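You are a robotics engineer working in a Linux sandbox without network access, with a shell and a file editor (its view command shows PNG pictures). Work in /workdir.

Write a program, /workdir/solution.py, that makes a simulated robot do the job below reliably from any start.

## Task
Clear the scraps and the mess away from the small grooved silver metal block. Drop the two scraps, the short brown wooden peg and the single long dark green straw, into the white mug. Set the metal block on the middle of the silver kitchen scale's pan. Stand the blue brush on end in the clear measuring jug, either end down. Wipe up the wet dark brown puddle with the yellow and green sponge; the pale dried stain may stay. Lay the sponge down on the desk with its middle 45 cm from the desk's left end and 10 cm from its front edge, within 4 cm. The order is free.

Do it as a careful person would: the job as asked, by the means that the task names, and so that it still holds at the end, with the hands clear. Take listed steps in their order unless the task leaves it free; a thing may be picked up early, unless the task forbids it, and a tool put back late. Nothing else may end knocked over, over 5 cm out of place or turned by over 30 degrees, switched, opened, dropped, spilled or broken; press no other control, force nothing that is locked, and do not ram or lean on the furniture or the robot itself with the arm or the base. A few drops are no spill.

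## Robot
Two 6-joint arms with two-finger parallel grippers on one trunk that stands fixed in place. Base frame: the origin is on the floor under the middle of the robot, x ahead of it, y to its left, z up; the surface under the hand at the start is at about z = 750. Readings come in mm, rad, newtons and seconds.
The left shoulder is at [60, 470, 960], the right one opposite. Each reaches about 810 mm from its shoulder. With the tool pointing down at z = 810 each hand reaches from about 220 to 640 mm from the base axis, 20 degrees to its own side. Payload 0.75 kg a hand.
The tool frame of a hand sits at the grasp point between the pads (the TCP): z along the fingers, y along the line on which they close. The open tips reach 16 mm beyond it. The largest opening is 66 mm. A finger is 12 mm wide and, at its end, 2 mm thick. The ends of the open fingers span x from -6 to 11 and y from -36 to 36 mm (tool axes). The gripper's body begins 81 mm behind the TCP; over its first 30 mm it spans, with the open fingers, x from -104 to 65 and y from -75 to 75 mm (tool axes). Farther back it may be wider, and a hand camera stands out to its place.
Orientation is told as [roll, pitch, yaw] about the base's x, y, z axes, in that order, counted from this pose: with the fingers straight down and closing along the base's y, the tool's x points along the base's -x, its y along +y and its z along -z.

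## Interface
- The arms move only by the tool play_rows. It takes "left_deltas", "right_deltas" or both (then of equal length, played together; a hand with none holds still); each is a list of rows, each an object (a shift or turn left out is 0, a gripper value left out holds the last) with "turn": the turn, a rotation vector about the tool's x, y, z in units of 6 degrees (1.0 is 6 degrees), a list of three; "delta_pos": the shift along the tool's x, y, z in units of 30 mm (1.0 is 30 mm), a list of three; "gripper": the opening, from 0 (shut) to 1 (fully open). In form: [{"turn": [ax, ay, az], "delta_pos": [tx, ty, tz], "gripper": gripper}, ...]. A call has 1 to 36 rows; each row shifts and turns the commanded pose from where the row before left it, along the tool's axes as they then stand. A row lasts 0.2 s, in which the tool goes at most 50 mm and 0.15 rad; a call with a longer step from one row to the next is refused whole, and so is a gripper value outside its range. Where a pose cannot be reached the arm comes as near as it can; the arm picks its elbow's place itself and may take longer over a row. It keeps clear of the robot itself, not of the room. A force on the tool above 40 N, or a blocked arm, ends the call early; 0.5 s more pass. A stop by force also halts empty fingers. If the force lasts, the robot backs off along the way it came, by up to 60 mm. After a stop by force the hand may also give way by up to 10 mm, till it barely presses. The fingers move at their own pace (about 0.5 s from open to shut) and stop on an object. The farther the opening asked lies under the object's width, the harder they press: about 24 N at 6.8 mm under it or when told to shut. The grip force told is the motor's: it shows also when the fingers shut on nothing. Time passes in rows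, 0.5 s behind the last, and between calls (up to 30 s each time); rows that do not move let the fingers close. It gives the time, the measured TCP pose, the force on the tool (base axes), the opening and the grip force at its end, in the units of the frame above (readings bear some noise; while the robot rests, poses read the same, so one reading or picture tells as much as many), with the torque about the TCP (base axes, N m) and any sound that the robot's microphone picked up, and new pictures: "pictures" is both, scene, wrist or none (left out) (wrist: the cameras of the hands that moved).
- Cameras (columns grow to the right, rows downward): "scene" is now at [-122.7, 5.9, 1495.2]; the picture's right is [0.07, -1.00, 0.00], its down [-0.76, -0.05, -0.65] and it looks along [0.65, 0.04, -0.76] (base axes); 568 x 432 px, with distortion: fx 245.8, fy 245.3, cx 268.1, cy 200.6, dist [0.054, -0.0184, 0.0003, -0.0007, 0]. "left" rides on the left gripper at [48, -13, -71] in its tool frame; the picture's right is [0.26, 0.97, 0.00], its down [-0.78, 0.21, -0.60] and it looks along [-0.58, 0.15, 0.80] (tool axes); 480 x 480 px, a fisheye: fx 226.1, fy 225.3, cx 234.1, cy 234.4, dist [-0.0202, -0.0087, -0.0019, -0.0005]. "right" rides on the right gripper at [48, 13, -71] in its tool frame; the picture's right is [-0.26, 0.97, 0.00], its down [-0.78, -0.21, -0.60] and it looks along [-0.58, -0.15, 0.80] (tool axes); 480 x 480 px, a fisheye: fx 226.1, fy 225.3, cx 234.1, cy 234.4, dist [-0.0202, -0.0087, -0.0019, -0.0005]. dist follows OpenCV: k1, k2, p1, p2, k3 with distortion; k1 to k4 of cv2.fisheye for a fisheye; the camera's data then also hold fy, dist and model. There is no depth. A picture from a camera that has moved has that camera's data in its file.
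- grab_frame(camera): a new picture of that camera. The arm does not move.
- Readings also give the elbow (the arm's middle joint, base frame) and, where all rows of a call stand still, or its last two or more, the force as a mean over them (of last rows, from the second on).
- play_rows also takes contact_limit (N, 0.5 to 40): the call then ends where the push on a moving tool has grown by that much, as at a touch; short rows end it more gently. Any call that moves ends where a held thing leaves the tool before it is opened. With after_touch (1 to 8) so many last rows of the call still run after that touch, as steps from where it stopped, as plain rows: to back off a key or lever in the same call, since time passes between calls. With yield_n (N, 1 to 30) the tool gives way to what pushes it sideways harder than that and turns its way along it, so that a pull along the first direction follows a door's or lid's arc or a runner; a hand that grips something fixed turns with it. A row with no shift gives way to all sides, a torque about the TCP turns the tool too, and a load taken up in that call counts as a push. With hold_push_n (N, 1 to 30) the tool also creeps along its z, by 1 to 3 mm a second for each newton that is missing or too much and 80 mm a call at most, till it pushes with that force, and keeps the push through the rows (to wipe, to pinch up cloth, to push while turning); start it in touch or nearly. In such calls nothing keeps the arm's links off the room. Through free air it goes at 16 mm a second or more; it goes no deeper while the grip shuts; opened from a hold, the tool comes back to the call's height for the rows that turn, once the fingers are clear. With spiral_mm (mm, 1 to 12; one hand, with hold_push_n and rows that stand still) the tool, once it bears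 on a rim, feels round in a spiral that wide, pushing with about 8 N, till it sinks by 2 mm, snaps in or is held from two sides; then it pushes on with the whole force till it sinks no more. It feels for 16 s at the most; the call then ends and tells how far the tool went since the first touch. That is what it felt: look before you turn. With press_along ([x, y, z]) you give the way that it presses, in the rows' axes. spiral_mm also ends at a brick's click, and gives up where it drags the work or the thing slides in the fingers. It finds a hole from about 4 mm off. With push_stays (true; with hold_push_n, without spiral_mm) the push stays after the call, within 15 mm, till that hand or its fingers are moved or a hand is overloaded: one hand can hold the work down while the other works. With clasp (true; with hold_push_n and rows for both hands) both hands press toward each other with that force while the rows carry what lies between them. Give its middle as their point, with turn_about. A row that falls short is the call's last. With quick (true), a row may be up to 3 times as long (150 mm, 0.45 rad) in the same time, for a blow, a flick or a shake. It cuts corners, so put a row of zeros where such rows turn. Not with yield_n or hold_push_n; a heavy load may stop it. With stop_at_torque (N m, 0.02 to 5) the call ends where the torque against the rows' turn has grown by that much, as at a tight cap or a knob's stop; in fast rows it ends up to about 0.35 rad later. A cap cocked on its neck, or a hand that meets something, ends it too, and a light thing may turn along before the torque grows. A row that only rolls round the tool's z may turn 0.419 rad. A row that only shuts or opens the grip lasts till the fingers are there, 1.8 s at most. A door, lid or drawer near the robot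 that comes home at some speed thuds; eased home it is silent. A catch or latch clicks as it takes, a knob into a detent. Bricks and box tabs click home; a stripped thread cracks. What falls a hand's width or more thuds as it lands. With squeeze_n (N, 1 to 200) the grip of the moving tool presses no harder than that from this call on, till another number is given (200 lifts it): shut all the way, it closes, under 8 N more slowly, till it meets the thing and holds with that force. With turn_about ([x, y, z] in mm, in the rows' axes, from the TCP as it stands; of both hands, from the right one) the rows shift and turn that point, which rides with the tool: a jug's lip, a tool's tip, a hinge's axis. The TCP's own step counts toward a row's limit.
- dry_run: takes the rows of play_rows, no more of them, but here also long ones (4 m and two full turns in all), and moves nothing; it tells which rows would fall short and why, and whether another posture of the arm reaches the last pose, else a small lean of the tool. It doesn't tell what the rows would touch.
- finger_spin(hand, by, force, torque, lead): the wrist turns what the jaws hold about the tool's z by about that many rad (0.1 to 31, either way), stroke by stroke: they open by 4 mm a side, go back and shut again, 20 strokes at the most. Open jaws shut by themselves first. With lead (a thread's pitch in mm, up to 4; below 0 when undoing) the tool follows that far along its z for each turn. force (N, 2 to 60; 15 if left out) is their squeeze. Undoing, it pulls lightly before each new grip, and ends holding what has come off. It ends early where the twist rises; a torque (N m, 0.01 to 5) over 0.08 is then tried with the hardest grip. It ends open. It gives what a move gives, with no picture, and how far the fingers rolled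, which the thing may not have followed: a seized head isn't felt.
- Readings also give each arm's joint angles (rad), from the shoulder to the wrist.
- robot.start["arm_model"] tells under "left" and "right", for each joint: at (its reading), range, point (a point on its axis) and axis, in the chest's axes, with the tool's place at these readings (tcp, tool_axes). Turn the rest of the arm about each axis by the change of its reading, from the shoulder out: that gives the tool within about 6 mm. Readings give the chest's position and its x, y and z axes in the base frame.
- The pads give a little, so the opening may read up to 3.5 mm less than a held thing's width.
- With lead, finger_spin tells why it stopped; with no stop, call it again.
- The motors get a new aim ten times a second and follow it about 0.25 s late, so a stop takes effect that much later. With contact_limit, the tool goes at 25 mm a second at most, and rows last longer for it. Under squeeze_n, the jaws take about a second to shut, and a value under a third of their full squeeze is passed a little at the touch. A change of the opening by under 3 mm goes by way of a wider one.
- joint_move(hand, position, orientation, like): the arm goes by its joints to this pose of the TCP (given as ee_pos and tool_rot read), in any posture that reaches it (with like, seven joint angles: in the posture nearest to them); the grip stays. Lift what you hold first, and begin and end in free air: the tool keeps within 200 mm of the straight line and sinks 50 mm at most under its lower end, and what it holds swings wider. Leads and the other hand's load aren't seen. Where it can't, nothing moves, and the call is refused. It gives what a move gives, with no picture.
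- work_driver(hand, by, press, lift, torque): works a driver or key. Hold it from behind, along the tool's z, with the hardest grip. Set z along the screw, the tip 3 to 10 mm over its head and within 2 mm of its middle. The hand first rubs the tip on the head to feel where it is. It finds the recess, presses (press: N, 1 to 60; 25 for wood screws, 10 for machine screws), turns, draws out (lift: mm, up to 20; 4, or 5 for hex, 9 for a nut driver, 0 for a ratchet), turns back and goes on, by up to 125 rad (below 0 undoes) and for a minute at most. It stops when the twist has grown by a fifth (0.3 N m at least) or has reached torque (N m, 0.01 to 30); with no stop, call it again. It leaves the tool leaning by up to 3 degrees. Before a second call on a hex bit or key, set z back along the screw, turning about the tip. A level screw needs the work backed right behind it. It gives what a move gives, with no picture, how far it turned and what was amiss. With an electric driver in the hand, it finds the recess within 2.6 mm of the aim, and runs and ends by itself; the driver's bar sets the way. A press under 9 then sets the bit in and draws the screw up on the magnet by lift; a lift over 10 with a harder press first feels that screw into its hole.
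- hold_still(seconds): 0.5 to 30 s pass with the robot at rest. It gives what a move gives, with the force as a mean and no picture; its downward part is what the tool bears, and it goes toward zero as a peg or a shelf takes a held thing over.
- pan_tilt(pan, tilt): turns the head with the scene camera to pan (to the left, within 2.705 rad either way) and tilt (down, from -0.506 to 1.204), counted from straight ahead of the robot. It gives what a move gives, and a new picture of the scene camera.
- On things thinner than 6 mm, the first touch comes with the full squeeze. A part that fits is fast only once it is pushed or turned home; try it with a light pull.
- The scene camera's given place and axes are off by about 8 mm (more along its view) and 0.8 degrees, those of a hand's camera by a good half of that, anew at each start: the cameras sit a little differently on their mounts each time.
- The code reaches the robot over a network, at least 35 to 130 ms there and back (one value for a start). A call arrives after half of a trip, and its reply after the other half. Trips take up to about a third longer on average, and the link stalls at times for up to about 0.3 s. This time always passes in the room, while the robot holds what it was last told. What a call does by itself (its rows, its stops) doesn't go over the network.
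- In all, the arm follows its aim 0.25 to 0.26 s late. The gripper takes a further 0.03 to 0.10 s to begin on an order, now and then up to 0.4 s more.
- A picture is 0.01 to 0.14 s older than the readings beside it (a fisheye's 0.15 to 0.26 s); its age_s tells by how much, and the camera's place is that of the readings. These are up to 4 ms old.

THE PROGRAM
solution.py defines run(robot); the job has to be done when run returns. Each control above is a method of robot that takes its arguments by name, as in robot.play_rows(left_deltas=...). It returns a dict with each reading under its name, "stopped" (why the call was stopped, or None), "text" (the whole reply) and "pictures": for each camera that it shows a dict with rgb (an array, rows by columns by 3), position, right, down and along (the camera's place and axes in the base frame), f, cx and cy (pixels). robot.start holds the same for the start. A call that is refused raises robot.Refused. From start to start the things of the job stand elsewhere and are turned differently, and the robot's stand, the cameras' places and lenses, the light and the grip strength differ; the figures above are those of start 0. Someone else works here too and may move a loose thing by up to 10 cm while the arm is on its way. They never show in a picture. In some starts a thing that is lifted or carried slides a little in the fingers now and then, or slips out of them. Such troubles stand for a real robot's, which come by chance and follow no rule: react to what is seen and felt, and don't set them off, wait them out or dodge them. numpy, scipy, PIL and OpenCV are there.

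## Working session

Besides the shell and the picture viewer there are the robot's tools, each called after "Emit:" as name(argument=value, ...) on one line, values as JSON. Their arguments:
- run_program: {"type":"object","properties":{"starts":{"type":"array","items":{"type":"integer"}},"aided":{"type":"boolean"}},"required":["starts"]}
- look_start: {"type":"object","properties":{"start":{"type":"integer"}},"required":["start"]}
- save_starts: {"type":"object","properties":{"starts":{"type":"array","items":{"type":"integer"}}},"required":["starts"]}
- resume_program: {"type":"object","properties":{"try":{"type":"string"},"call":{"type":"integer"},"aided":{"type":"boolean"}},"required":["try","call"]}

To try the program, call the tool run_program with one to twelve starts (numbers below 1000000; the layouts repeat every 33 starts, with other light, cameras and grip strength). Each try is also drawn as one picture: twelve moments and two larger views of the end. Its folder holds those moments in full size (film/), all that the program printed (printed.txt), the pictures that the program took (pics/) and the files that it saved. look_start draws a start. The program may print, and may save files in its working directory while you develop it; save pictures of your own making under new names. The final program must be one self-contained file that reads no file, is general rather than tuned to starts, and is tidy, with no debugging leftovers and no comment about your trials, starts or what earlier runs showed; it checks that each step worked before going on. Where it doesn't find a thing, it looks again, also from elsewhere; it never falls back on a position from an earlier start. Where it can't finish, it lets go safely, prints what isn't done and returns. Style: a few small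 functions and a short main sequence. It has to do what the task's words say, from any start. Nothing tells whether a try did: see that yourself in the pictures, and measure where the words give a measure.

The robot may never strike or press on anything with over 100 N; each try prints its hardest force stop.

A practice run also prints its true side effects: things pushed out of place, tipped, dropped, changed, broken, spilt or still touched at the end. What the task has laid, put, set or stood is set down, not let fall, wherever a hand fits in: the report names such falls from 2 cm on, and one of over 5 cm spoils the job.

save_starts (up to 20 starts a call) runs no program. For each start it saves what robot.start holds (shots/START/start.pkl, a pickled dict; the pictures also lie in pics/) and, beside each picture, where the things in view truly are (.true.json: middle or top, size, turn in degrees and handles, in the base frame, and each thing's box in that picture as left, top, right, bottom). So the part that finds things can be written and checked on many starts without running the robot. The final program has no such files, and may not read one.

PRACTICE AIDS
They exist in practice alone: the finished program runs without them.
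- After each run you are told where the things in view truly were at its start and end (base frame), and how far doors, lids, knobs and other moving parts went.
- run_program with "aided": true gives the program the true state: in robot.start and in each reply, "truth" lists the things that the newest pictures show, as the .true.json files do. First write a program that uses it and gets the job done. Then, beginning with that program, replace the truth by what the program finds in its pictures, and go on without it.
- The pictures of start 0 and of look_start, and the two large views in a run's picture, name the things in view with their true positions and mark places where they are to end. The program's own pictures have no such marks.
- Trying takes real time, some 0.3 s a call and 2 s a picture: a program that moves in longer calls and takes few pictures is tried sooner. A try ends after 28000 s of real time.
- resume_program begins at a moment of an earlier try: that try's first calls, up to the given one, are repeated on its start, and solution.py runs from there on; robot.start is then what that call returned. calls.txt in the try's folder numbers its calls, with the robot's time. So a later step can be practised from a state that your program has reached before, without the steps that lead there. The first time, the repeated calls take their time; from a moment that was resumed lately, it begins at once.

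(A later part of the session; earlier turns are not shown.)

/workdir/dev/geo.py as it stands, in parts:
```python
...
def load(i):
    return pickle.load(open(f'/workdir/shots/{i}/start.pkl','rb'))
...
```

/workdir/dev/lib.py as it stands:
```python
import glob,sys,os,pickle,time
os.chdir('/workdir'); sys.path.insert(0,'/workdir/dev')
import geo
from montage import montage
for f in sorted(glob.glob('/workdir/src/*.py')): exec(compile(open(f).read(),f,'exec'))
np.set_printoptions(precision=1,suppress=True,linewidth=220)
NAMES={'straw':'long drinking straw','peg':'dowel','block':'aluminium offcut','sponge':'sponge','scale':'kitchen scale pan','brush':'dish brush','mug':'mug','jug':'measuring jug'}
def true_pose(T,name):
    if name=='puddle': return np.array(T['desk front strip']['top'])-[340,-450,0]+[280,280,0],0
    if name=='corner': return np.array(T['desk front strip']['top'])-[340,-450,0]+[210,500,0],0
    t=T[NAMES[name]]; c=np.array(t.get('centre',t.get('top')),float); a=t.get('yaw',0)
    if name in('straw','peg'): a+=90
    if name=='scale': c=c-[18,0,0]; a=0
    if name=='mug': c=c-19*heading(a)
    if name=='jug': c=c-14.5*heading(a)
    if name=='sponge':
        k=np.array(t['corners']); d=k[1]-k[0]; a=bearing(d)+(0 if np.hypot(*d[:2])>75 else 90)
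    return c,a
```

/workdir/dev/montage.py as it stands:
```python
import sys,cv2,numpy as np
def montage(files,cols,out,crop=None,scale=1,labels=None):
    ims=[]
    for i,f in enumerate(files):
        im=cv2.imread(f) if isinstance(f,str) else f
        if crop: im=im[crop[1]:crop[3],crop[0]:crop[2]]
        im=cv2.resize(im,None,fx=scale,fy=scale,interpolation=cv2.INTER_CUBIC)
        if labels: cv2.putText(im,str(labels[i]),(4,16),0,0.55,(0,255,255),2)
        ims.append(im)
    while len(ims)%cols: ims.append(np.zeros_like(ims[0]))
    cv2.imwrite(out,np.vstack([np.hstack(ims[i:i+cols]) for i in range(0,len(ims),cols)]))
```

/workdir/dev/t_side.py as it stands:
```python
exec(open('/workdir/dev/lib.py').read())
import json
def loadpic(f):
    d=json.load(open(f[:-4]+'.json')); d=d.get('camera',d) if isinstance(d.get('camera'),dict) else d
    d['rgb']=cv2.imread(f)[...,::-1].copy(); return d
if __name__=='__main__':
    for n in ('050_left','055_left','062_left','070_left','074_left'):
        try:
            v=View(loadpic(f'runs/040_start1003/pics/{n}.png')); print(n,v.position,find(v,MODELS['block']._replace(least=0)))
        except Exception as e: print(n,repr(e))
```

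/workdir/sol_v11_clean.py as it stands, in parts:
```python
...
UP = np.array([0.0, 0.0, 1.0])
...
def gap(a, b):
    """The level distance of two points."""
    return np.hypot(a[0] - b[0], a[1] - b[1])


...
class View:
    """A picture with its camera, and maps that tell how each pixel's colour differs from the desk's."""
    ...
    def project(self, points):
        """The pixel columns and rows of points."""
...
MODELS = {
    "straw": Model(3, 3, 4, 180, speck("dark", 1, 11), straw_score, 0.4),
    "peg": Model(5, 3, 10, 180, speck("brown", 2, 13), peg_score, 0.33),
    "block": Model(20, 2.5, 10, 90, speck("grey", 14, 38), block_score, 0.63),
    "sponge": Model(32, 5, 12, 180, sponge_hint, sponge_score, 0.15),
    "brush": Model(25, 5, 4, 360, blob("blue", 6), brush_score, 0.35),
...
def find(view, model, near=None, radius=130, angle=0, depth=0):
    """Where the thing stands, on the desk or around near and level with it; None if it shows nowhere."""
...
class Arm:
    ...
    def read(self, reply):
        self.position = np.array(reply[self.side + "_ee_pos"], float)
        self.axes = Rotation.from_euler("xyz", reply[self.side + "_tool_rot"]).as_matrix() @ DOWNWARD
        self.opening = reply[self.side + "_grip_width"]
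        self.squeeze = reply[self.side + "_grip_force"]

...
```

Emit:
run_program(starts=[991,992,993,994,995])

```text
start 991: the program ran to its end; ended at 388 s after 212 calls; force stops 0; side effects: none; picture: runs/052_start991/film.png
truly, at the start (base frame, mm): dowel middle [414.0, 25.0, 754.0], turned -90.0 degrees; mug middle [471.0, 264.0, 797.0], turned 95.0 degrees; long drinking straw middle [369.0, 218.0, 753.0], turned 20.0 degrees; aluminium offcut middle [352.0, 58.0, 760.0], turned 8.0 degrees; kitchen scale pan top [448.0, -110.0, 768.0], turned -90.0 degrees; dish brush middle [290.0, 60.0, 770.0], turned -90.0 degrees; measuring jug middle [558.0, 94.0, 822.0], turned -15.0 degrees; sponge middle [565.0, 389.0, 766.0]; desk front strip top [390.0, -450.0, 750.0], turned -90.0 degrees; kitchen scale tare button middle [344.0, -165.0, 769.0], slid to -0.0 (shut 0.0, open 2.0); kitchen scale middle [430.0, -110.0, 759.0], turned -90.0 degrees; dial middle [590.0, 250.0, 798.0], turned to 0.0 degrees (shut 0.0, open 355.0); kitchen timer middle [590.0, 250.0, 767.0], turned -90.0 degrees
truly, at the end (base frame, mm): mug middle [471.0, 264.0, 797.0], turned 95.0 degrees; long drinking straw middle [467.0, 227.0, 815.0], turned 131.0 degrees; aluminium offcut middle [452.0, -111.0, 778.0], turned 42.0 degrees; kitchen scale pan top [448.0, -111.0, 768.0], turned -90.0 degrees; dish brush middle [524.0, 133.0, 869.0], turned -59.0 degrees; measuring jug middle [558.0, 95.0, 822.0], turned -15.0 degrees; sponge middle [367.0, 68.0, 766.0]; desk front strip top [390.0, -450.0, 750.0], turned -90.0 degrees; kitchen scale tare button middle [344.0, -165.0, 769.0], slid to -0.0 (shut 0.0, open 2.0); control key middle [555.0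, -368.0, 770.0], slid to -0.0 (shut 0.0, open 3.0); function key middle [564.0, -393.0, 770.0], slid to -0.0 (shut 0.0, open 3.0); alt key middle [572.0, -415.0, 770.0], slid to -0.0 (shut 0.0, open 3.0)
truly, parts that move: kitchen scale tare button slides from 0 (shut) to 2 (open) mm: -0 at the start, -0 to -0 on the way, -0 at the end; dial turns from 0 (shut) to 355 (open) degrees: 0 at the start, 0 to 0 on the way, 0 at the end; control key slides from 0 (shut) to 3 (open) mm: -0 at the start, -0 to -0 on the way, -0 at the end; function key slides from 0 (shut) to 3 (open) mm: -0 at the start, -0 to -0 on the way, -0 at the end; alt key slides from 0 (shut) to 3 (open) mm: -0 at the start, -0 to -0 on the way, -0 at the end; top desk pedestal drawer slides from 0 (shut) to 455 (open) mm: 0 at the start, 0 to 0 on the way, 0 at the end; caps lock key slides from 0 (shut) to 3 (open) mm: -0 at the start, -0 to -0 on the way, -0 at the end; tab key slides from 0 (shut) to 3 (open) mm: -0 at the start, -0 to -0 on the way, -0 at the end
All done.

start 992: the program ran to its end; ended at 472 s after 269 calls; force stops 0; side effects: none; picture: runs/052_start992/film.png
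truly, at the start (base frame, mm): dowel middle [364.0, 25.0, 754.0], turned -90.0 degrees; mug middle [436.0, 251.0, 797.0], turned 84.0 degrees; long drinking straw middle [319.0, 218.0, 753.0], turned 20.0 degrees; aluminium offcut middle [340.0, 113.0, 760.0], turned 97.0 degrees; kitchen scale pan top [398.0, -110.0, 768.0], turned -90.0 degrees; dish brush middle [240.0, 60.0, 770.0], turned -90.0 degrees; measuring jug middle [598.0, 67.0, 822.0], turned -79.0 degrees; sponge middle [356.0, 450.0, 766.0]; desk front strip top [340.0, -450.0, 750.0], turned -90.0 degrees; kitchen scale tare button middle [294.0, -165.0, 769.0], slid to -0.0 (shut 0.0, open 2.0); kitchen scale middle [380.0, -110.0, 759.0], turned -90.0 degrees; dial middle [540.0, 250.0, 798.0], turned to 0.0 degrees (shut 0.0, open 355.0); kitchen timer middle [540.0, 250.0, 767.0], turned -90.0 degrees
truly, at the end (base frame, mm): mug middle [436.0, 251.0, 797.0], turned 84.0 degrees; long drinking straw middle [440.0, 234.0, 809.0], turned 71.0 degrees; aluminium offcut middle [397.0, -99.0, 778.0], turned 48.0 degrees; kitchen scale pan top [398.0, -110.0, 768.0], turned -90.0 degrees; dish brush middle [589.0, 119.0, 860.0], turned -91.0 degrees; measuring jug middle [598.0, 67.0, 822.0], turned -79.0 degrees; sponge middle [309.0, 57.0, 766.0]; desk front strip top [340.0, -450.0, 750.0], turned -90.0 degrees; control key middle [505.0, -368.0, 770.0], slid to -0.0 (shut 0.0, open 3.0); function key middle [514.0, -393.0, 770.0], slid to -0.0 (shut 0.0, open 3.0); alt key middle [522.0, -415.0, 770.0], slid to -0.0 (shut 0.0, open 3.0); shift key middle [525.0, -368.0, 771.0], slid to -0.0 (shut 0.0, open 3.0); letter z key middle [536.0, -397.0, 771.0], slid to -0.0 (shut 0.0, open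 3.0); kitchen scale tare button middle [294.0, -165.0, 769.0], slid to -0.0 (shut 0.0, open 2.0); letter x key middle [542.0, -415.0, 771.0], slid to -0.0 (shut 0.0, open 3.0); letter c key middle [548.0, -433.0, 771.0], slid to -0.0 (shut 0.0, open 3.0)
truly, parts that move: kitchen scale tare button slides from 0 (shut) to 2 (open) mm: -0 at the start, -0 to -0 on the way, -0 at the end; dial turns from 0 (shut) to 355 (open) degrees: 0 at the start, 0 to 0 on the way, 0 at the end; control key slides from 0 (shut) to 3 (open) mm: -0 at the start, -0 to -0 on the way, -0 at the end; function key slides from 0 (shut) to 3 (open) mm: -0 at the start, -0 to -0 on the way, -0 at the end; alt key slides from 0 (shut) to 3 (open) mm: -0 at the start, -0 to -0 on the way, -0 at the end; shift key slides from 0 (shut) to 3 (open) mm: -0 at the start, -0 to -0 on the way, -0 at the end; letter z key slides from 0 (shut) to 3 (open) mm: -0 at the start, -0 to -0 on the way, -0 at the end; letter x key slides from 0 (shut) to 3 (open) mm: -0 at the start, -0 to -0 on the way, -0 at the end
the left arm was stopped in row 8 (left hand): the held thing left the tool; the commanded pose is now the measured one
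All done.

start 993: the program ran to its end; ended at 398 s after 226 calls; force stops 0; side effects: none; picture: runs/052_start993/film.png
truly, at the start (base frame, mm): dowel middle [414.0, -25.0, 754.0], turned -90.0 degrees; mug middle [484.0, 216.0, 797.0], turned -85.0 degrees; long drinking straw middle [369.0, 168.0, 753.0], turned 20.0 degrees; aluminium offcut middle [425.0, 39.0, 760.0], turned -160.0 degrees; kitchen scale pan top [448.0, -160.0, 768.0], turned -90.0 degrees; dish brush middle [290.0, 10.0, 770.0], turned -90.0 degrees; measuring jug middle [603.0, 72.0, 822.0], turned -177.0 degrees; sponge middle [437.0, 352.0, 766.0]; desk front strip top [390.0, -500.0, 750.0], turned -90.0 degrees; kitchen scale tare button middle [344.0, -215.0, 769.0], slid to -0.0 (shut 0.0, open 2.0); kitchen scale middle [430.0, -160.0, 759.0], turned -90.0 degrees
truly, at the end (base frame, mm): mug middle [484.0, 216.0, 797.0], turned -85.0 degrees; aluminium offcut middle [453.0, -147.0, 778.0], turned 138.0 degrees; kitchen scale pan top [448.0, -160.0, 768.0], turned -90.0 degrees; dish brush middle [592.0, 84.0, 863.0], turned -23.0 degrees; measuring jug middle [604.0, 72.0, 822.0], turned -177.0 degrees; sponge middle [354.0, 1.0, 766.0]; desk front strip top [390.0, -500.0, 750.0], turned -90.0 degrees; kitchen scale tare button middle [344.0, -215.0, 769.0], slid to -0.0 (shut 0.0, open 2.0); control key middle [555.0, -418.0, 770.0], slid to -0.0 (shut 0.0, open 3.0); function key middle [564.0, -443.0, 770.0], slid to -0.0 (shut 0.0, open 3.0); alt key middle [572.0, -465.0, 770.0], slid to -0.0 (shut 0.0, open 3.0); shift key middle [575.0, -418.0, 771.0], slid to -0.0 (shut 0.0, open 3.0)
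truly, parts that move: kitchen scale tare button slides from 0 (shut) to 2 (open) mm: -0 at the start, -0 to -0 on the way, -0 at the end; control key slides from 0 (shut) to 3 (open) mm: -0 at the start, -0 to -0 on the way, -0 at the end; function key slides from 0 (shut) to 3 (open) mm: -0 at the start, -0 to -0 on the way, -0 at the end; alt key slides from 0 (shut) to 3 (open) mm: -0 at the start, -0 to -0 on the way, -0 at the end; shift key slides from 0 (shut) to 3 (open) mm: -0 at the start, -0 to -0 on the way, -0 at the end; dial turns from 0 (shut) to 355 (open) degrees: 0 at the start, 0 to 0 on the way, 0 at the end; top desk pedestal drawer slides from 0 (shut) to 455 (open) mm: 0 at the start, 0 to 0 on the way, 0 at the end; caps lock key slides from 0 (shut) to 3 (open) mm: -0 at the start, -0 to -0 on the way, -0 at the end
All done.

start 994: the program ran to its end; ended at 407 s after 229 calls; force stops 1, the hardest at 40 N; side effects: none; picture: runs/052_start994/film.png
truly, at the start (base frame, mm): dowel middle [414.0, 25.0, 754.0], turned -90.0 degrees; mug middle [480.0, 299.0, 797.0], turned -3.0 degrees; long drinking straw middle [369.0, 218.0, 753.0], turned 20.0 degrees; aluminium offcut middle [408.0, 86.0, 760.0], turned -51.0 degrees; kitchen scale pan top [448.0, -110.0, 768.0], turned -90.0 degrees; dish brush middle [290.0, 60.0, 770.0], turned -90.0 degrees; measuring jug middle [583.0, 73.0, 822.0], turned -165.0 degrees; sponge middle [377.0, 451.0, 766.0]; desk front strip top [390.0, -450.0, 750.0], turned -90.0 degrees; kitchen scale tare button middle [344.0, -165.0, 769.0], slid to -0.0 (shut 0.0, open 2.0); kitchen scale middle [430.0, -110.0, 759.0], turned -90.0 degrees
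truly, at the end (base frame, mm): mug middle [480.0, 299.0, 797.0], turned -3.0 degrees; long drinking straw middle [468.0, 298.0, 809.0], turned 58.0 degrees; aluminium offcut middle [454.0, -102.0, 778.0], turned -56.0 degrees; kitchen scale pan top [447.0, -110.0, 768.0], turned -90.0 degrees; dish brush middle [571.0, 86.0, 862.0], turned -24.0 degrees; measuring jug middle [583.0, 73.0, 822.0], turned -165.0 degrees; sponge middle [353.0, 55.0, 766.0]; desk front strip top [390.0, -450.0, 750.0], turned -90.0 degrees; kitchen scale tare button middle [343.0, -165.0, 769.0], slid to -0.0 (shut 0.0, open 2.0); control key middle [555.0, -368.0, 770.0], slid to -0.0 (shut 0.0, open 3.0); function key middle [564.0, -393.0, 770.0], slid to -0.0 (shut 0.0, open 3.0); alt key middle [572.0, -415.0, 770.0], slid to -0.0 (shut 0.0, open 3.0)
truly, parts that move: kitchen scale tare button slides from 0 (shut) to 2 (open) mm: -0 at the start, -0 to -0 on the way, -0 at the end; control key slides from 0 (shut) to 3 (open) mm: -0 at the start, -0 to -0 on the way, -0 at the end; function key slides from 0 (shut) to 3 (open) mm: -0 at the start, -0 to -0 on the way, -0 at the end; alt key slides from 0 (shut) to 3 (open) mm: -0 at the start, -0 to -0 on the way, -0 at the end; dial turns from 0 (shut) to 355 (open) degrees: 0 at the start, 0 to 0 on the way, 0 at the end; top desk pedestal drawer slides from 0 (shut) to 455 (open) mm: 0 at the start, 0 to 0 on the way, 0 at the end; caps lock key slides from 0 (shut) to 3 (open) mm: -0 at the start, -0 to -0 on the way, -0 at the end; shift key slides from 0 (shut) to 3 (open) mm: -0 at the start, -0 to -0 on the way, -0 at the end
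the left hand's camera does not show the thing where it was
the left arm was stopped in row 16 (left hand): the force on the tool passed its limit at 40 N (the readings are from after the stop); the commanded pose is now the measured one
All done.

start 995: the program ran to its end; ended at 474 s after 261 calls; force stops 0; side effects: none; picture: runs/052_start995/film.png
truly, at the start (base frame, mm): dowel middle [364.0, 75.0, 754.0], turned -90.0 degrees; mug middle [437.0, 277.0, 797.0], turned -2.0 degrees; long drinking straw middle [319.0, 268.0, 753.0], turned 20.0 degrees; aluminium offcut middle [432.0, 79.0, 760.0], turned 53.0 degrees; kitchen scale pan top [398.0, -60.0, 768.0], turned -90.0 degrees; dish brush middle [240.0, 110.0, 770.0], turned -90.0 degrees; measuring jug middle [608.0, 135.0, 822.0], turned 62.0 degrees; sponge middle [436.0, 465.0, 766.0]; desk front strip top [340.0, -400.0, 750.0], turned -90.0 degrees
truly, at the end (base frame, mm): dowel middle [417.0, 276.0, 762.0], turned -118.0 degrees; mug middle [437.0, 277.0, 797.0], turned -2.0 degrees; long drinking straw middle [435.0, 282.0, 813.0], turned 105.0 degrees; aluminium offcut middle [405.0, -54.0, 778.0], turned 139.0 degrees; kitchen scale pan top [398.0, -60.0, 768.0], turned -90.0 degrees; dish brush middle [604.0, 161.0, 868.0], turned -101.0 degrees; measuring jug middle [608.0, 135.0, 822.0], turned 62.0 degrees; sponge middle [308.0, 104.0, 766.0]; desk front strip top [340.0, -400.0, 750.0], turned -90.0 degrees; alt key middle [522.0, -365.0, 770.0], slid to -0.0 (shut 0.0, open 3.0); function key middle [514.0, -342.0, 770.0], slid to -0.0 (shut 0.0, open 3.0); control key middle [505.0, -318.0, 770.0], slid to -0.0 (shut 0.0, open 3.0); computer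 mouse middle [510.0, -595.0, 769.0], turned -174.0 degrees; space key middle [548.0, -438.0, 770.0], slid to -0.0 (shut 0.0, open 3.0); letter z key middle [536.0, -347.0, 771.0], slid to -0.0 (shut 0.0, open 3.0); letter x key middle [542.0, -365.0, 771.0], slid to -0.0 (shut 0.0, open 3.0)
truly, parts that move: alt key slides from 0 (shut) to 3 (open) mm: -0 at the start, -0 to -0 on the way, -0 at the end; function key slides from 0 (shut) to 3 (open) mm: -0 at the start, -0 to -0 on the way, -0 at the end; control key slides from 0 (shut) to 3 (open) mm: -0 at the start, -0 to -0 on the way, -0 at the end; space key slides from 0 (shut) to 3 (open) mm: -0 at the start, -0 to -0 on the way, -0 at the end; letter z key slides from 0 (shut) to 3 (open) mm: -0 at the start, -0 to -0 on the way, -0 at the end; letter x key slides from 0 (shut) to 3 (open) mm: -0 at the start, -0 to -0 on the way, -0 at the end; dial turns from 0 (shut) to 355 (open) degrees: 0 at the start, 0 to 0 on the way, 0 at the end; kitchen scale tare button slides from 0 (shut) to 2 (open) mm: -0 at the start, -0 to -0 on the way, -0 at the end
the left hand's camera does not show the thing where it was
the left hand's camera does not show the thing where it was
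All done.
```

```bash
cd /workdir; cat dev/ends.py; python - <<'EOF'
import glob,cv2,sys,os
sys.path.insert(0,'dev')
from montage import montage
ds=['050_start1019','050_start1021','050_start1022','050_start1005']+[f'052_start{n}' for n in range(991,996)]
ims=[]
for d in ds:
    f=sorted(glob.glob(f'runs/{d}/pics/*scene.png'))[-1]
    im=cv2.imread(f); ims.append(cv2.resize(im[95:275,160:400],(600,450),interpolation=cv2.INTER_CUBIC))
montage(ims,3,'view/ends.png',labels=ds)
EOF
```

```text
import sys,glob,cv2
sys.path.insert(0,'/workdir/dev')
from montage import montage
# ends.py RUNGLOB : the first and last head picture of each try, enlarged
ims=[];lab=[]
for d in sorted(sum((glob.glob('/workdir/runs/'+a) for a in sys.argv[1:]),[])):
    f=sorted(glob.glob(d+'/pics/*_scene.png'))[-1]
    ims.append(cv2.resize(cv2.imread(f)[100:290,170:430],None,fx=2.6,fy=2.6,interpolation=cv2.INTER_CUBIC)); lab.append(d.split('_')[-1])
montage(ims,2,'/workdir/view/m.png',labels=lab)
```

View /workdir/view/ends.png

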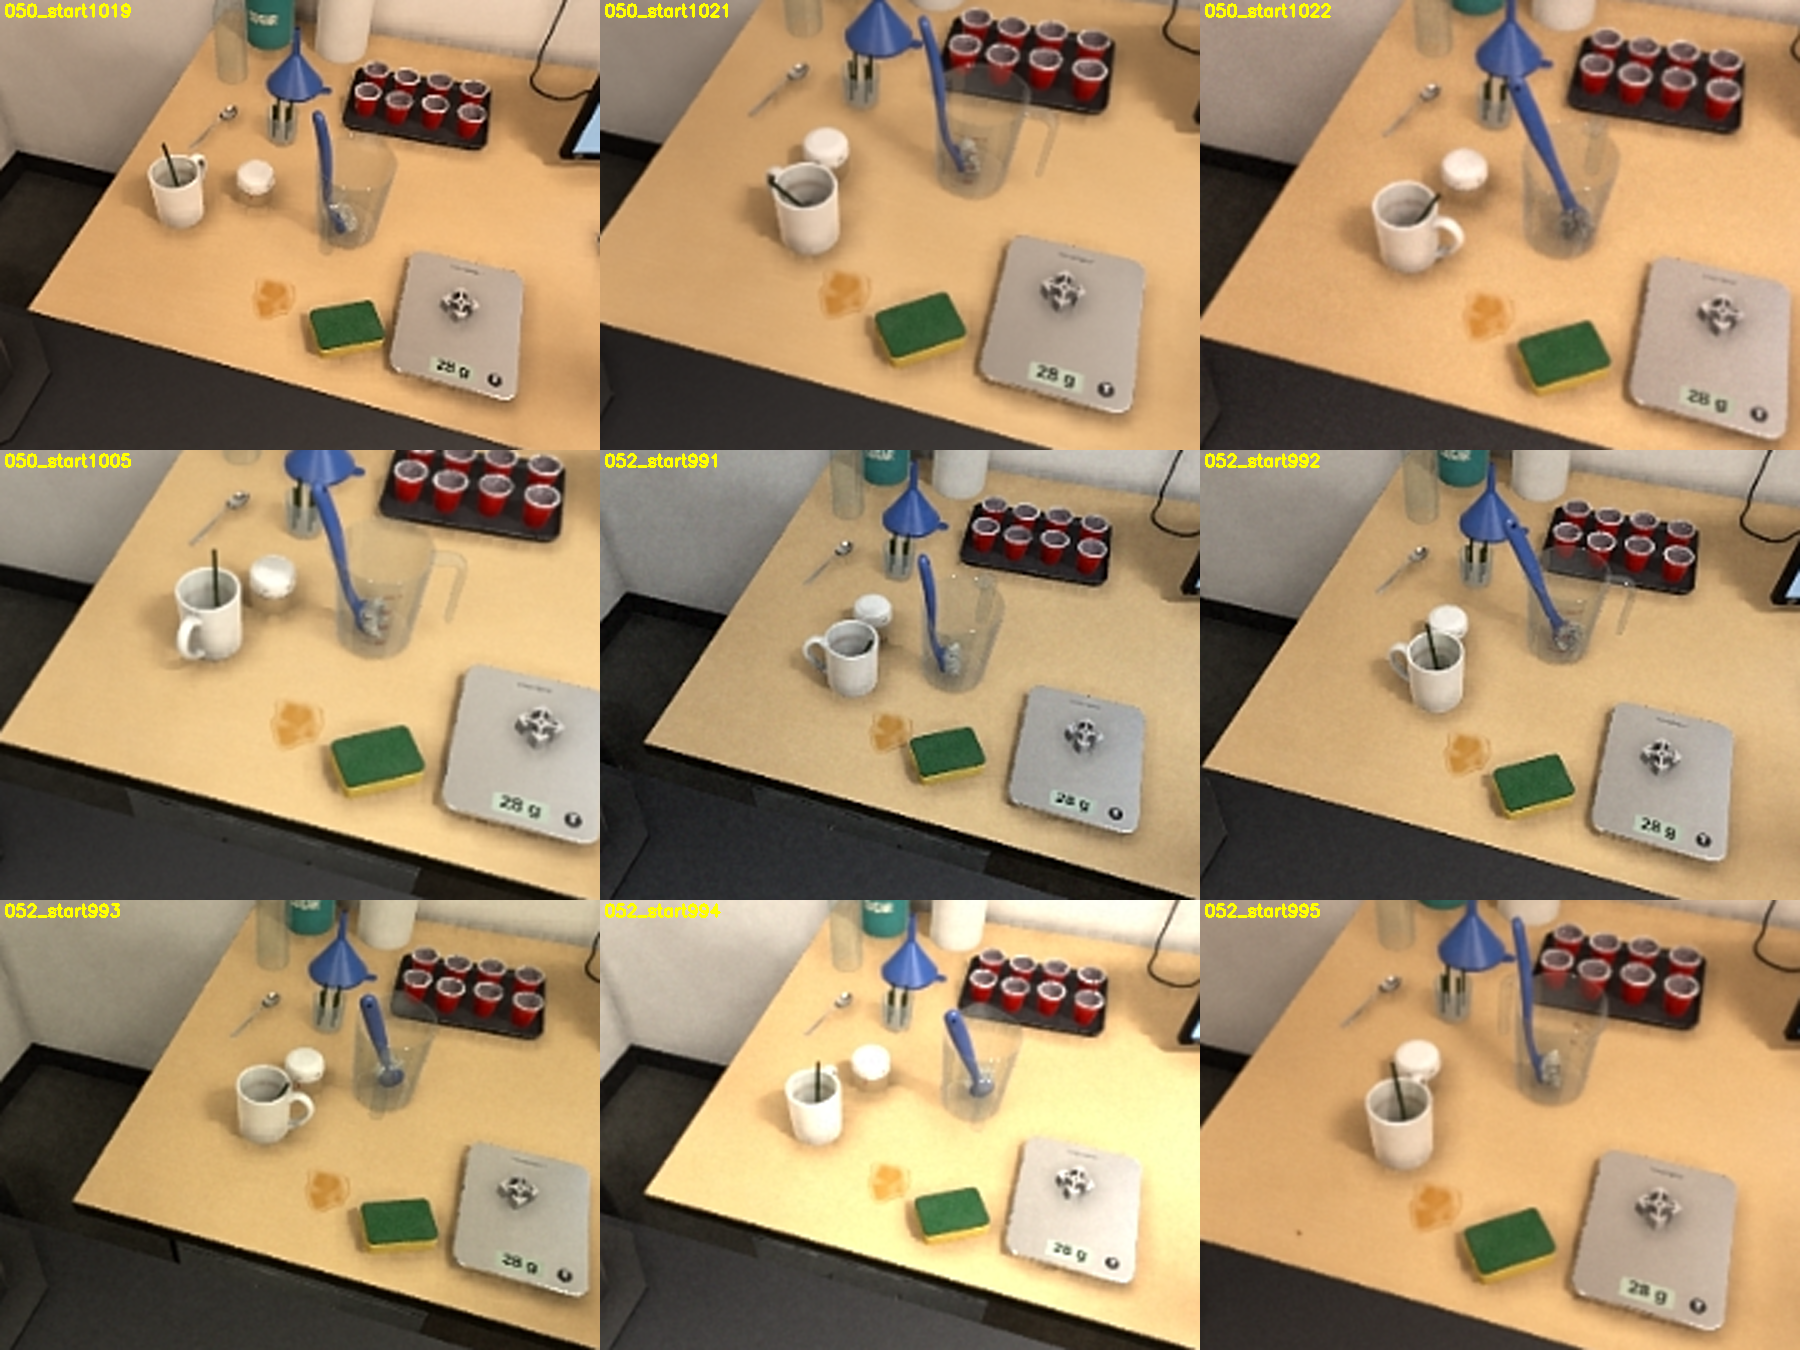

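```bash
cd /workdir; cat > dev/pegs.py <<'EOF'
exec(open('/workdir/dev/t_side.py').read().split("if __name__")[0])
ims=[];lab=[]
for d in sys.argv[1:]:
    mug=find(View(loadpic(sorted(glob.glob(f'runs/{d}/pics/*scene.png'))[-1])),MODELS['mug']).at
    best=None
    for f in sorted(glob.glob(f'runs/{d}/pics/*left.png')):
        c=json.load(open(f[:-4]+'.json')); c=c.get('camera',c) if isinstance(c.get('camera'),dict) else c
        if gap(np.array(c['position']),mug)<70 and 900<c['position'][2]<1080: best=(best or [])+[f]
    for f in best[-2:]:
        v=View(loadpic(f)); x,y=(int(a[0]) for a in v.project(np.array([mug+40*UP])))
        im=cv2.copyMakeBorder(cv2.imread(f),90,90,90,90,cv2.BORDER_CONSTANT)[y:y+180,x:x+180]
        im=(255*(im/255.)**.6).astype('uint8')
        ims.append(cv2.resize(im,(300,300),interpolation=cv2.INTER_CUBIC)); lab.append(d[9:]+' '+f[-12:-9])
montage(ims,6,'/workdir/view/m.png',labels=lab)
EOF
python dev/pegs.py 050_start1019 050_start1021 050_start1022 050_start1005 052_start991 052_start992 052_start993 052_start994 052_start995; cmp solution.py sol_v11_clean.py && echo same
```

```text
same
```

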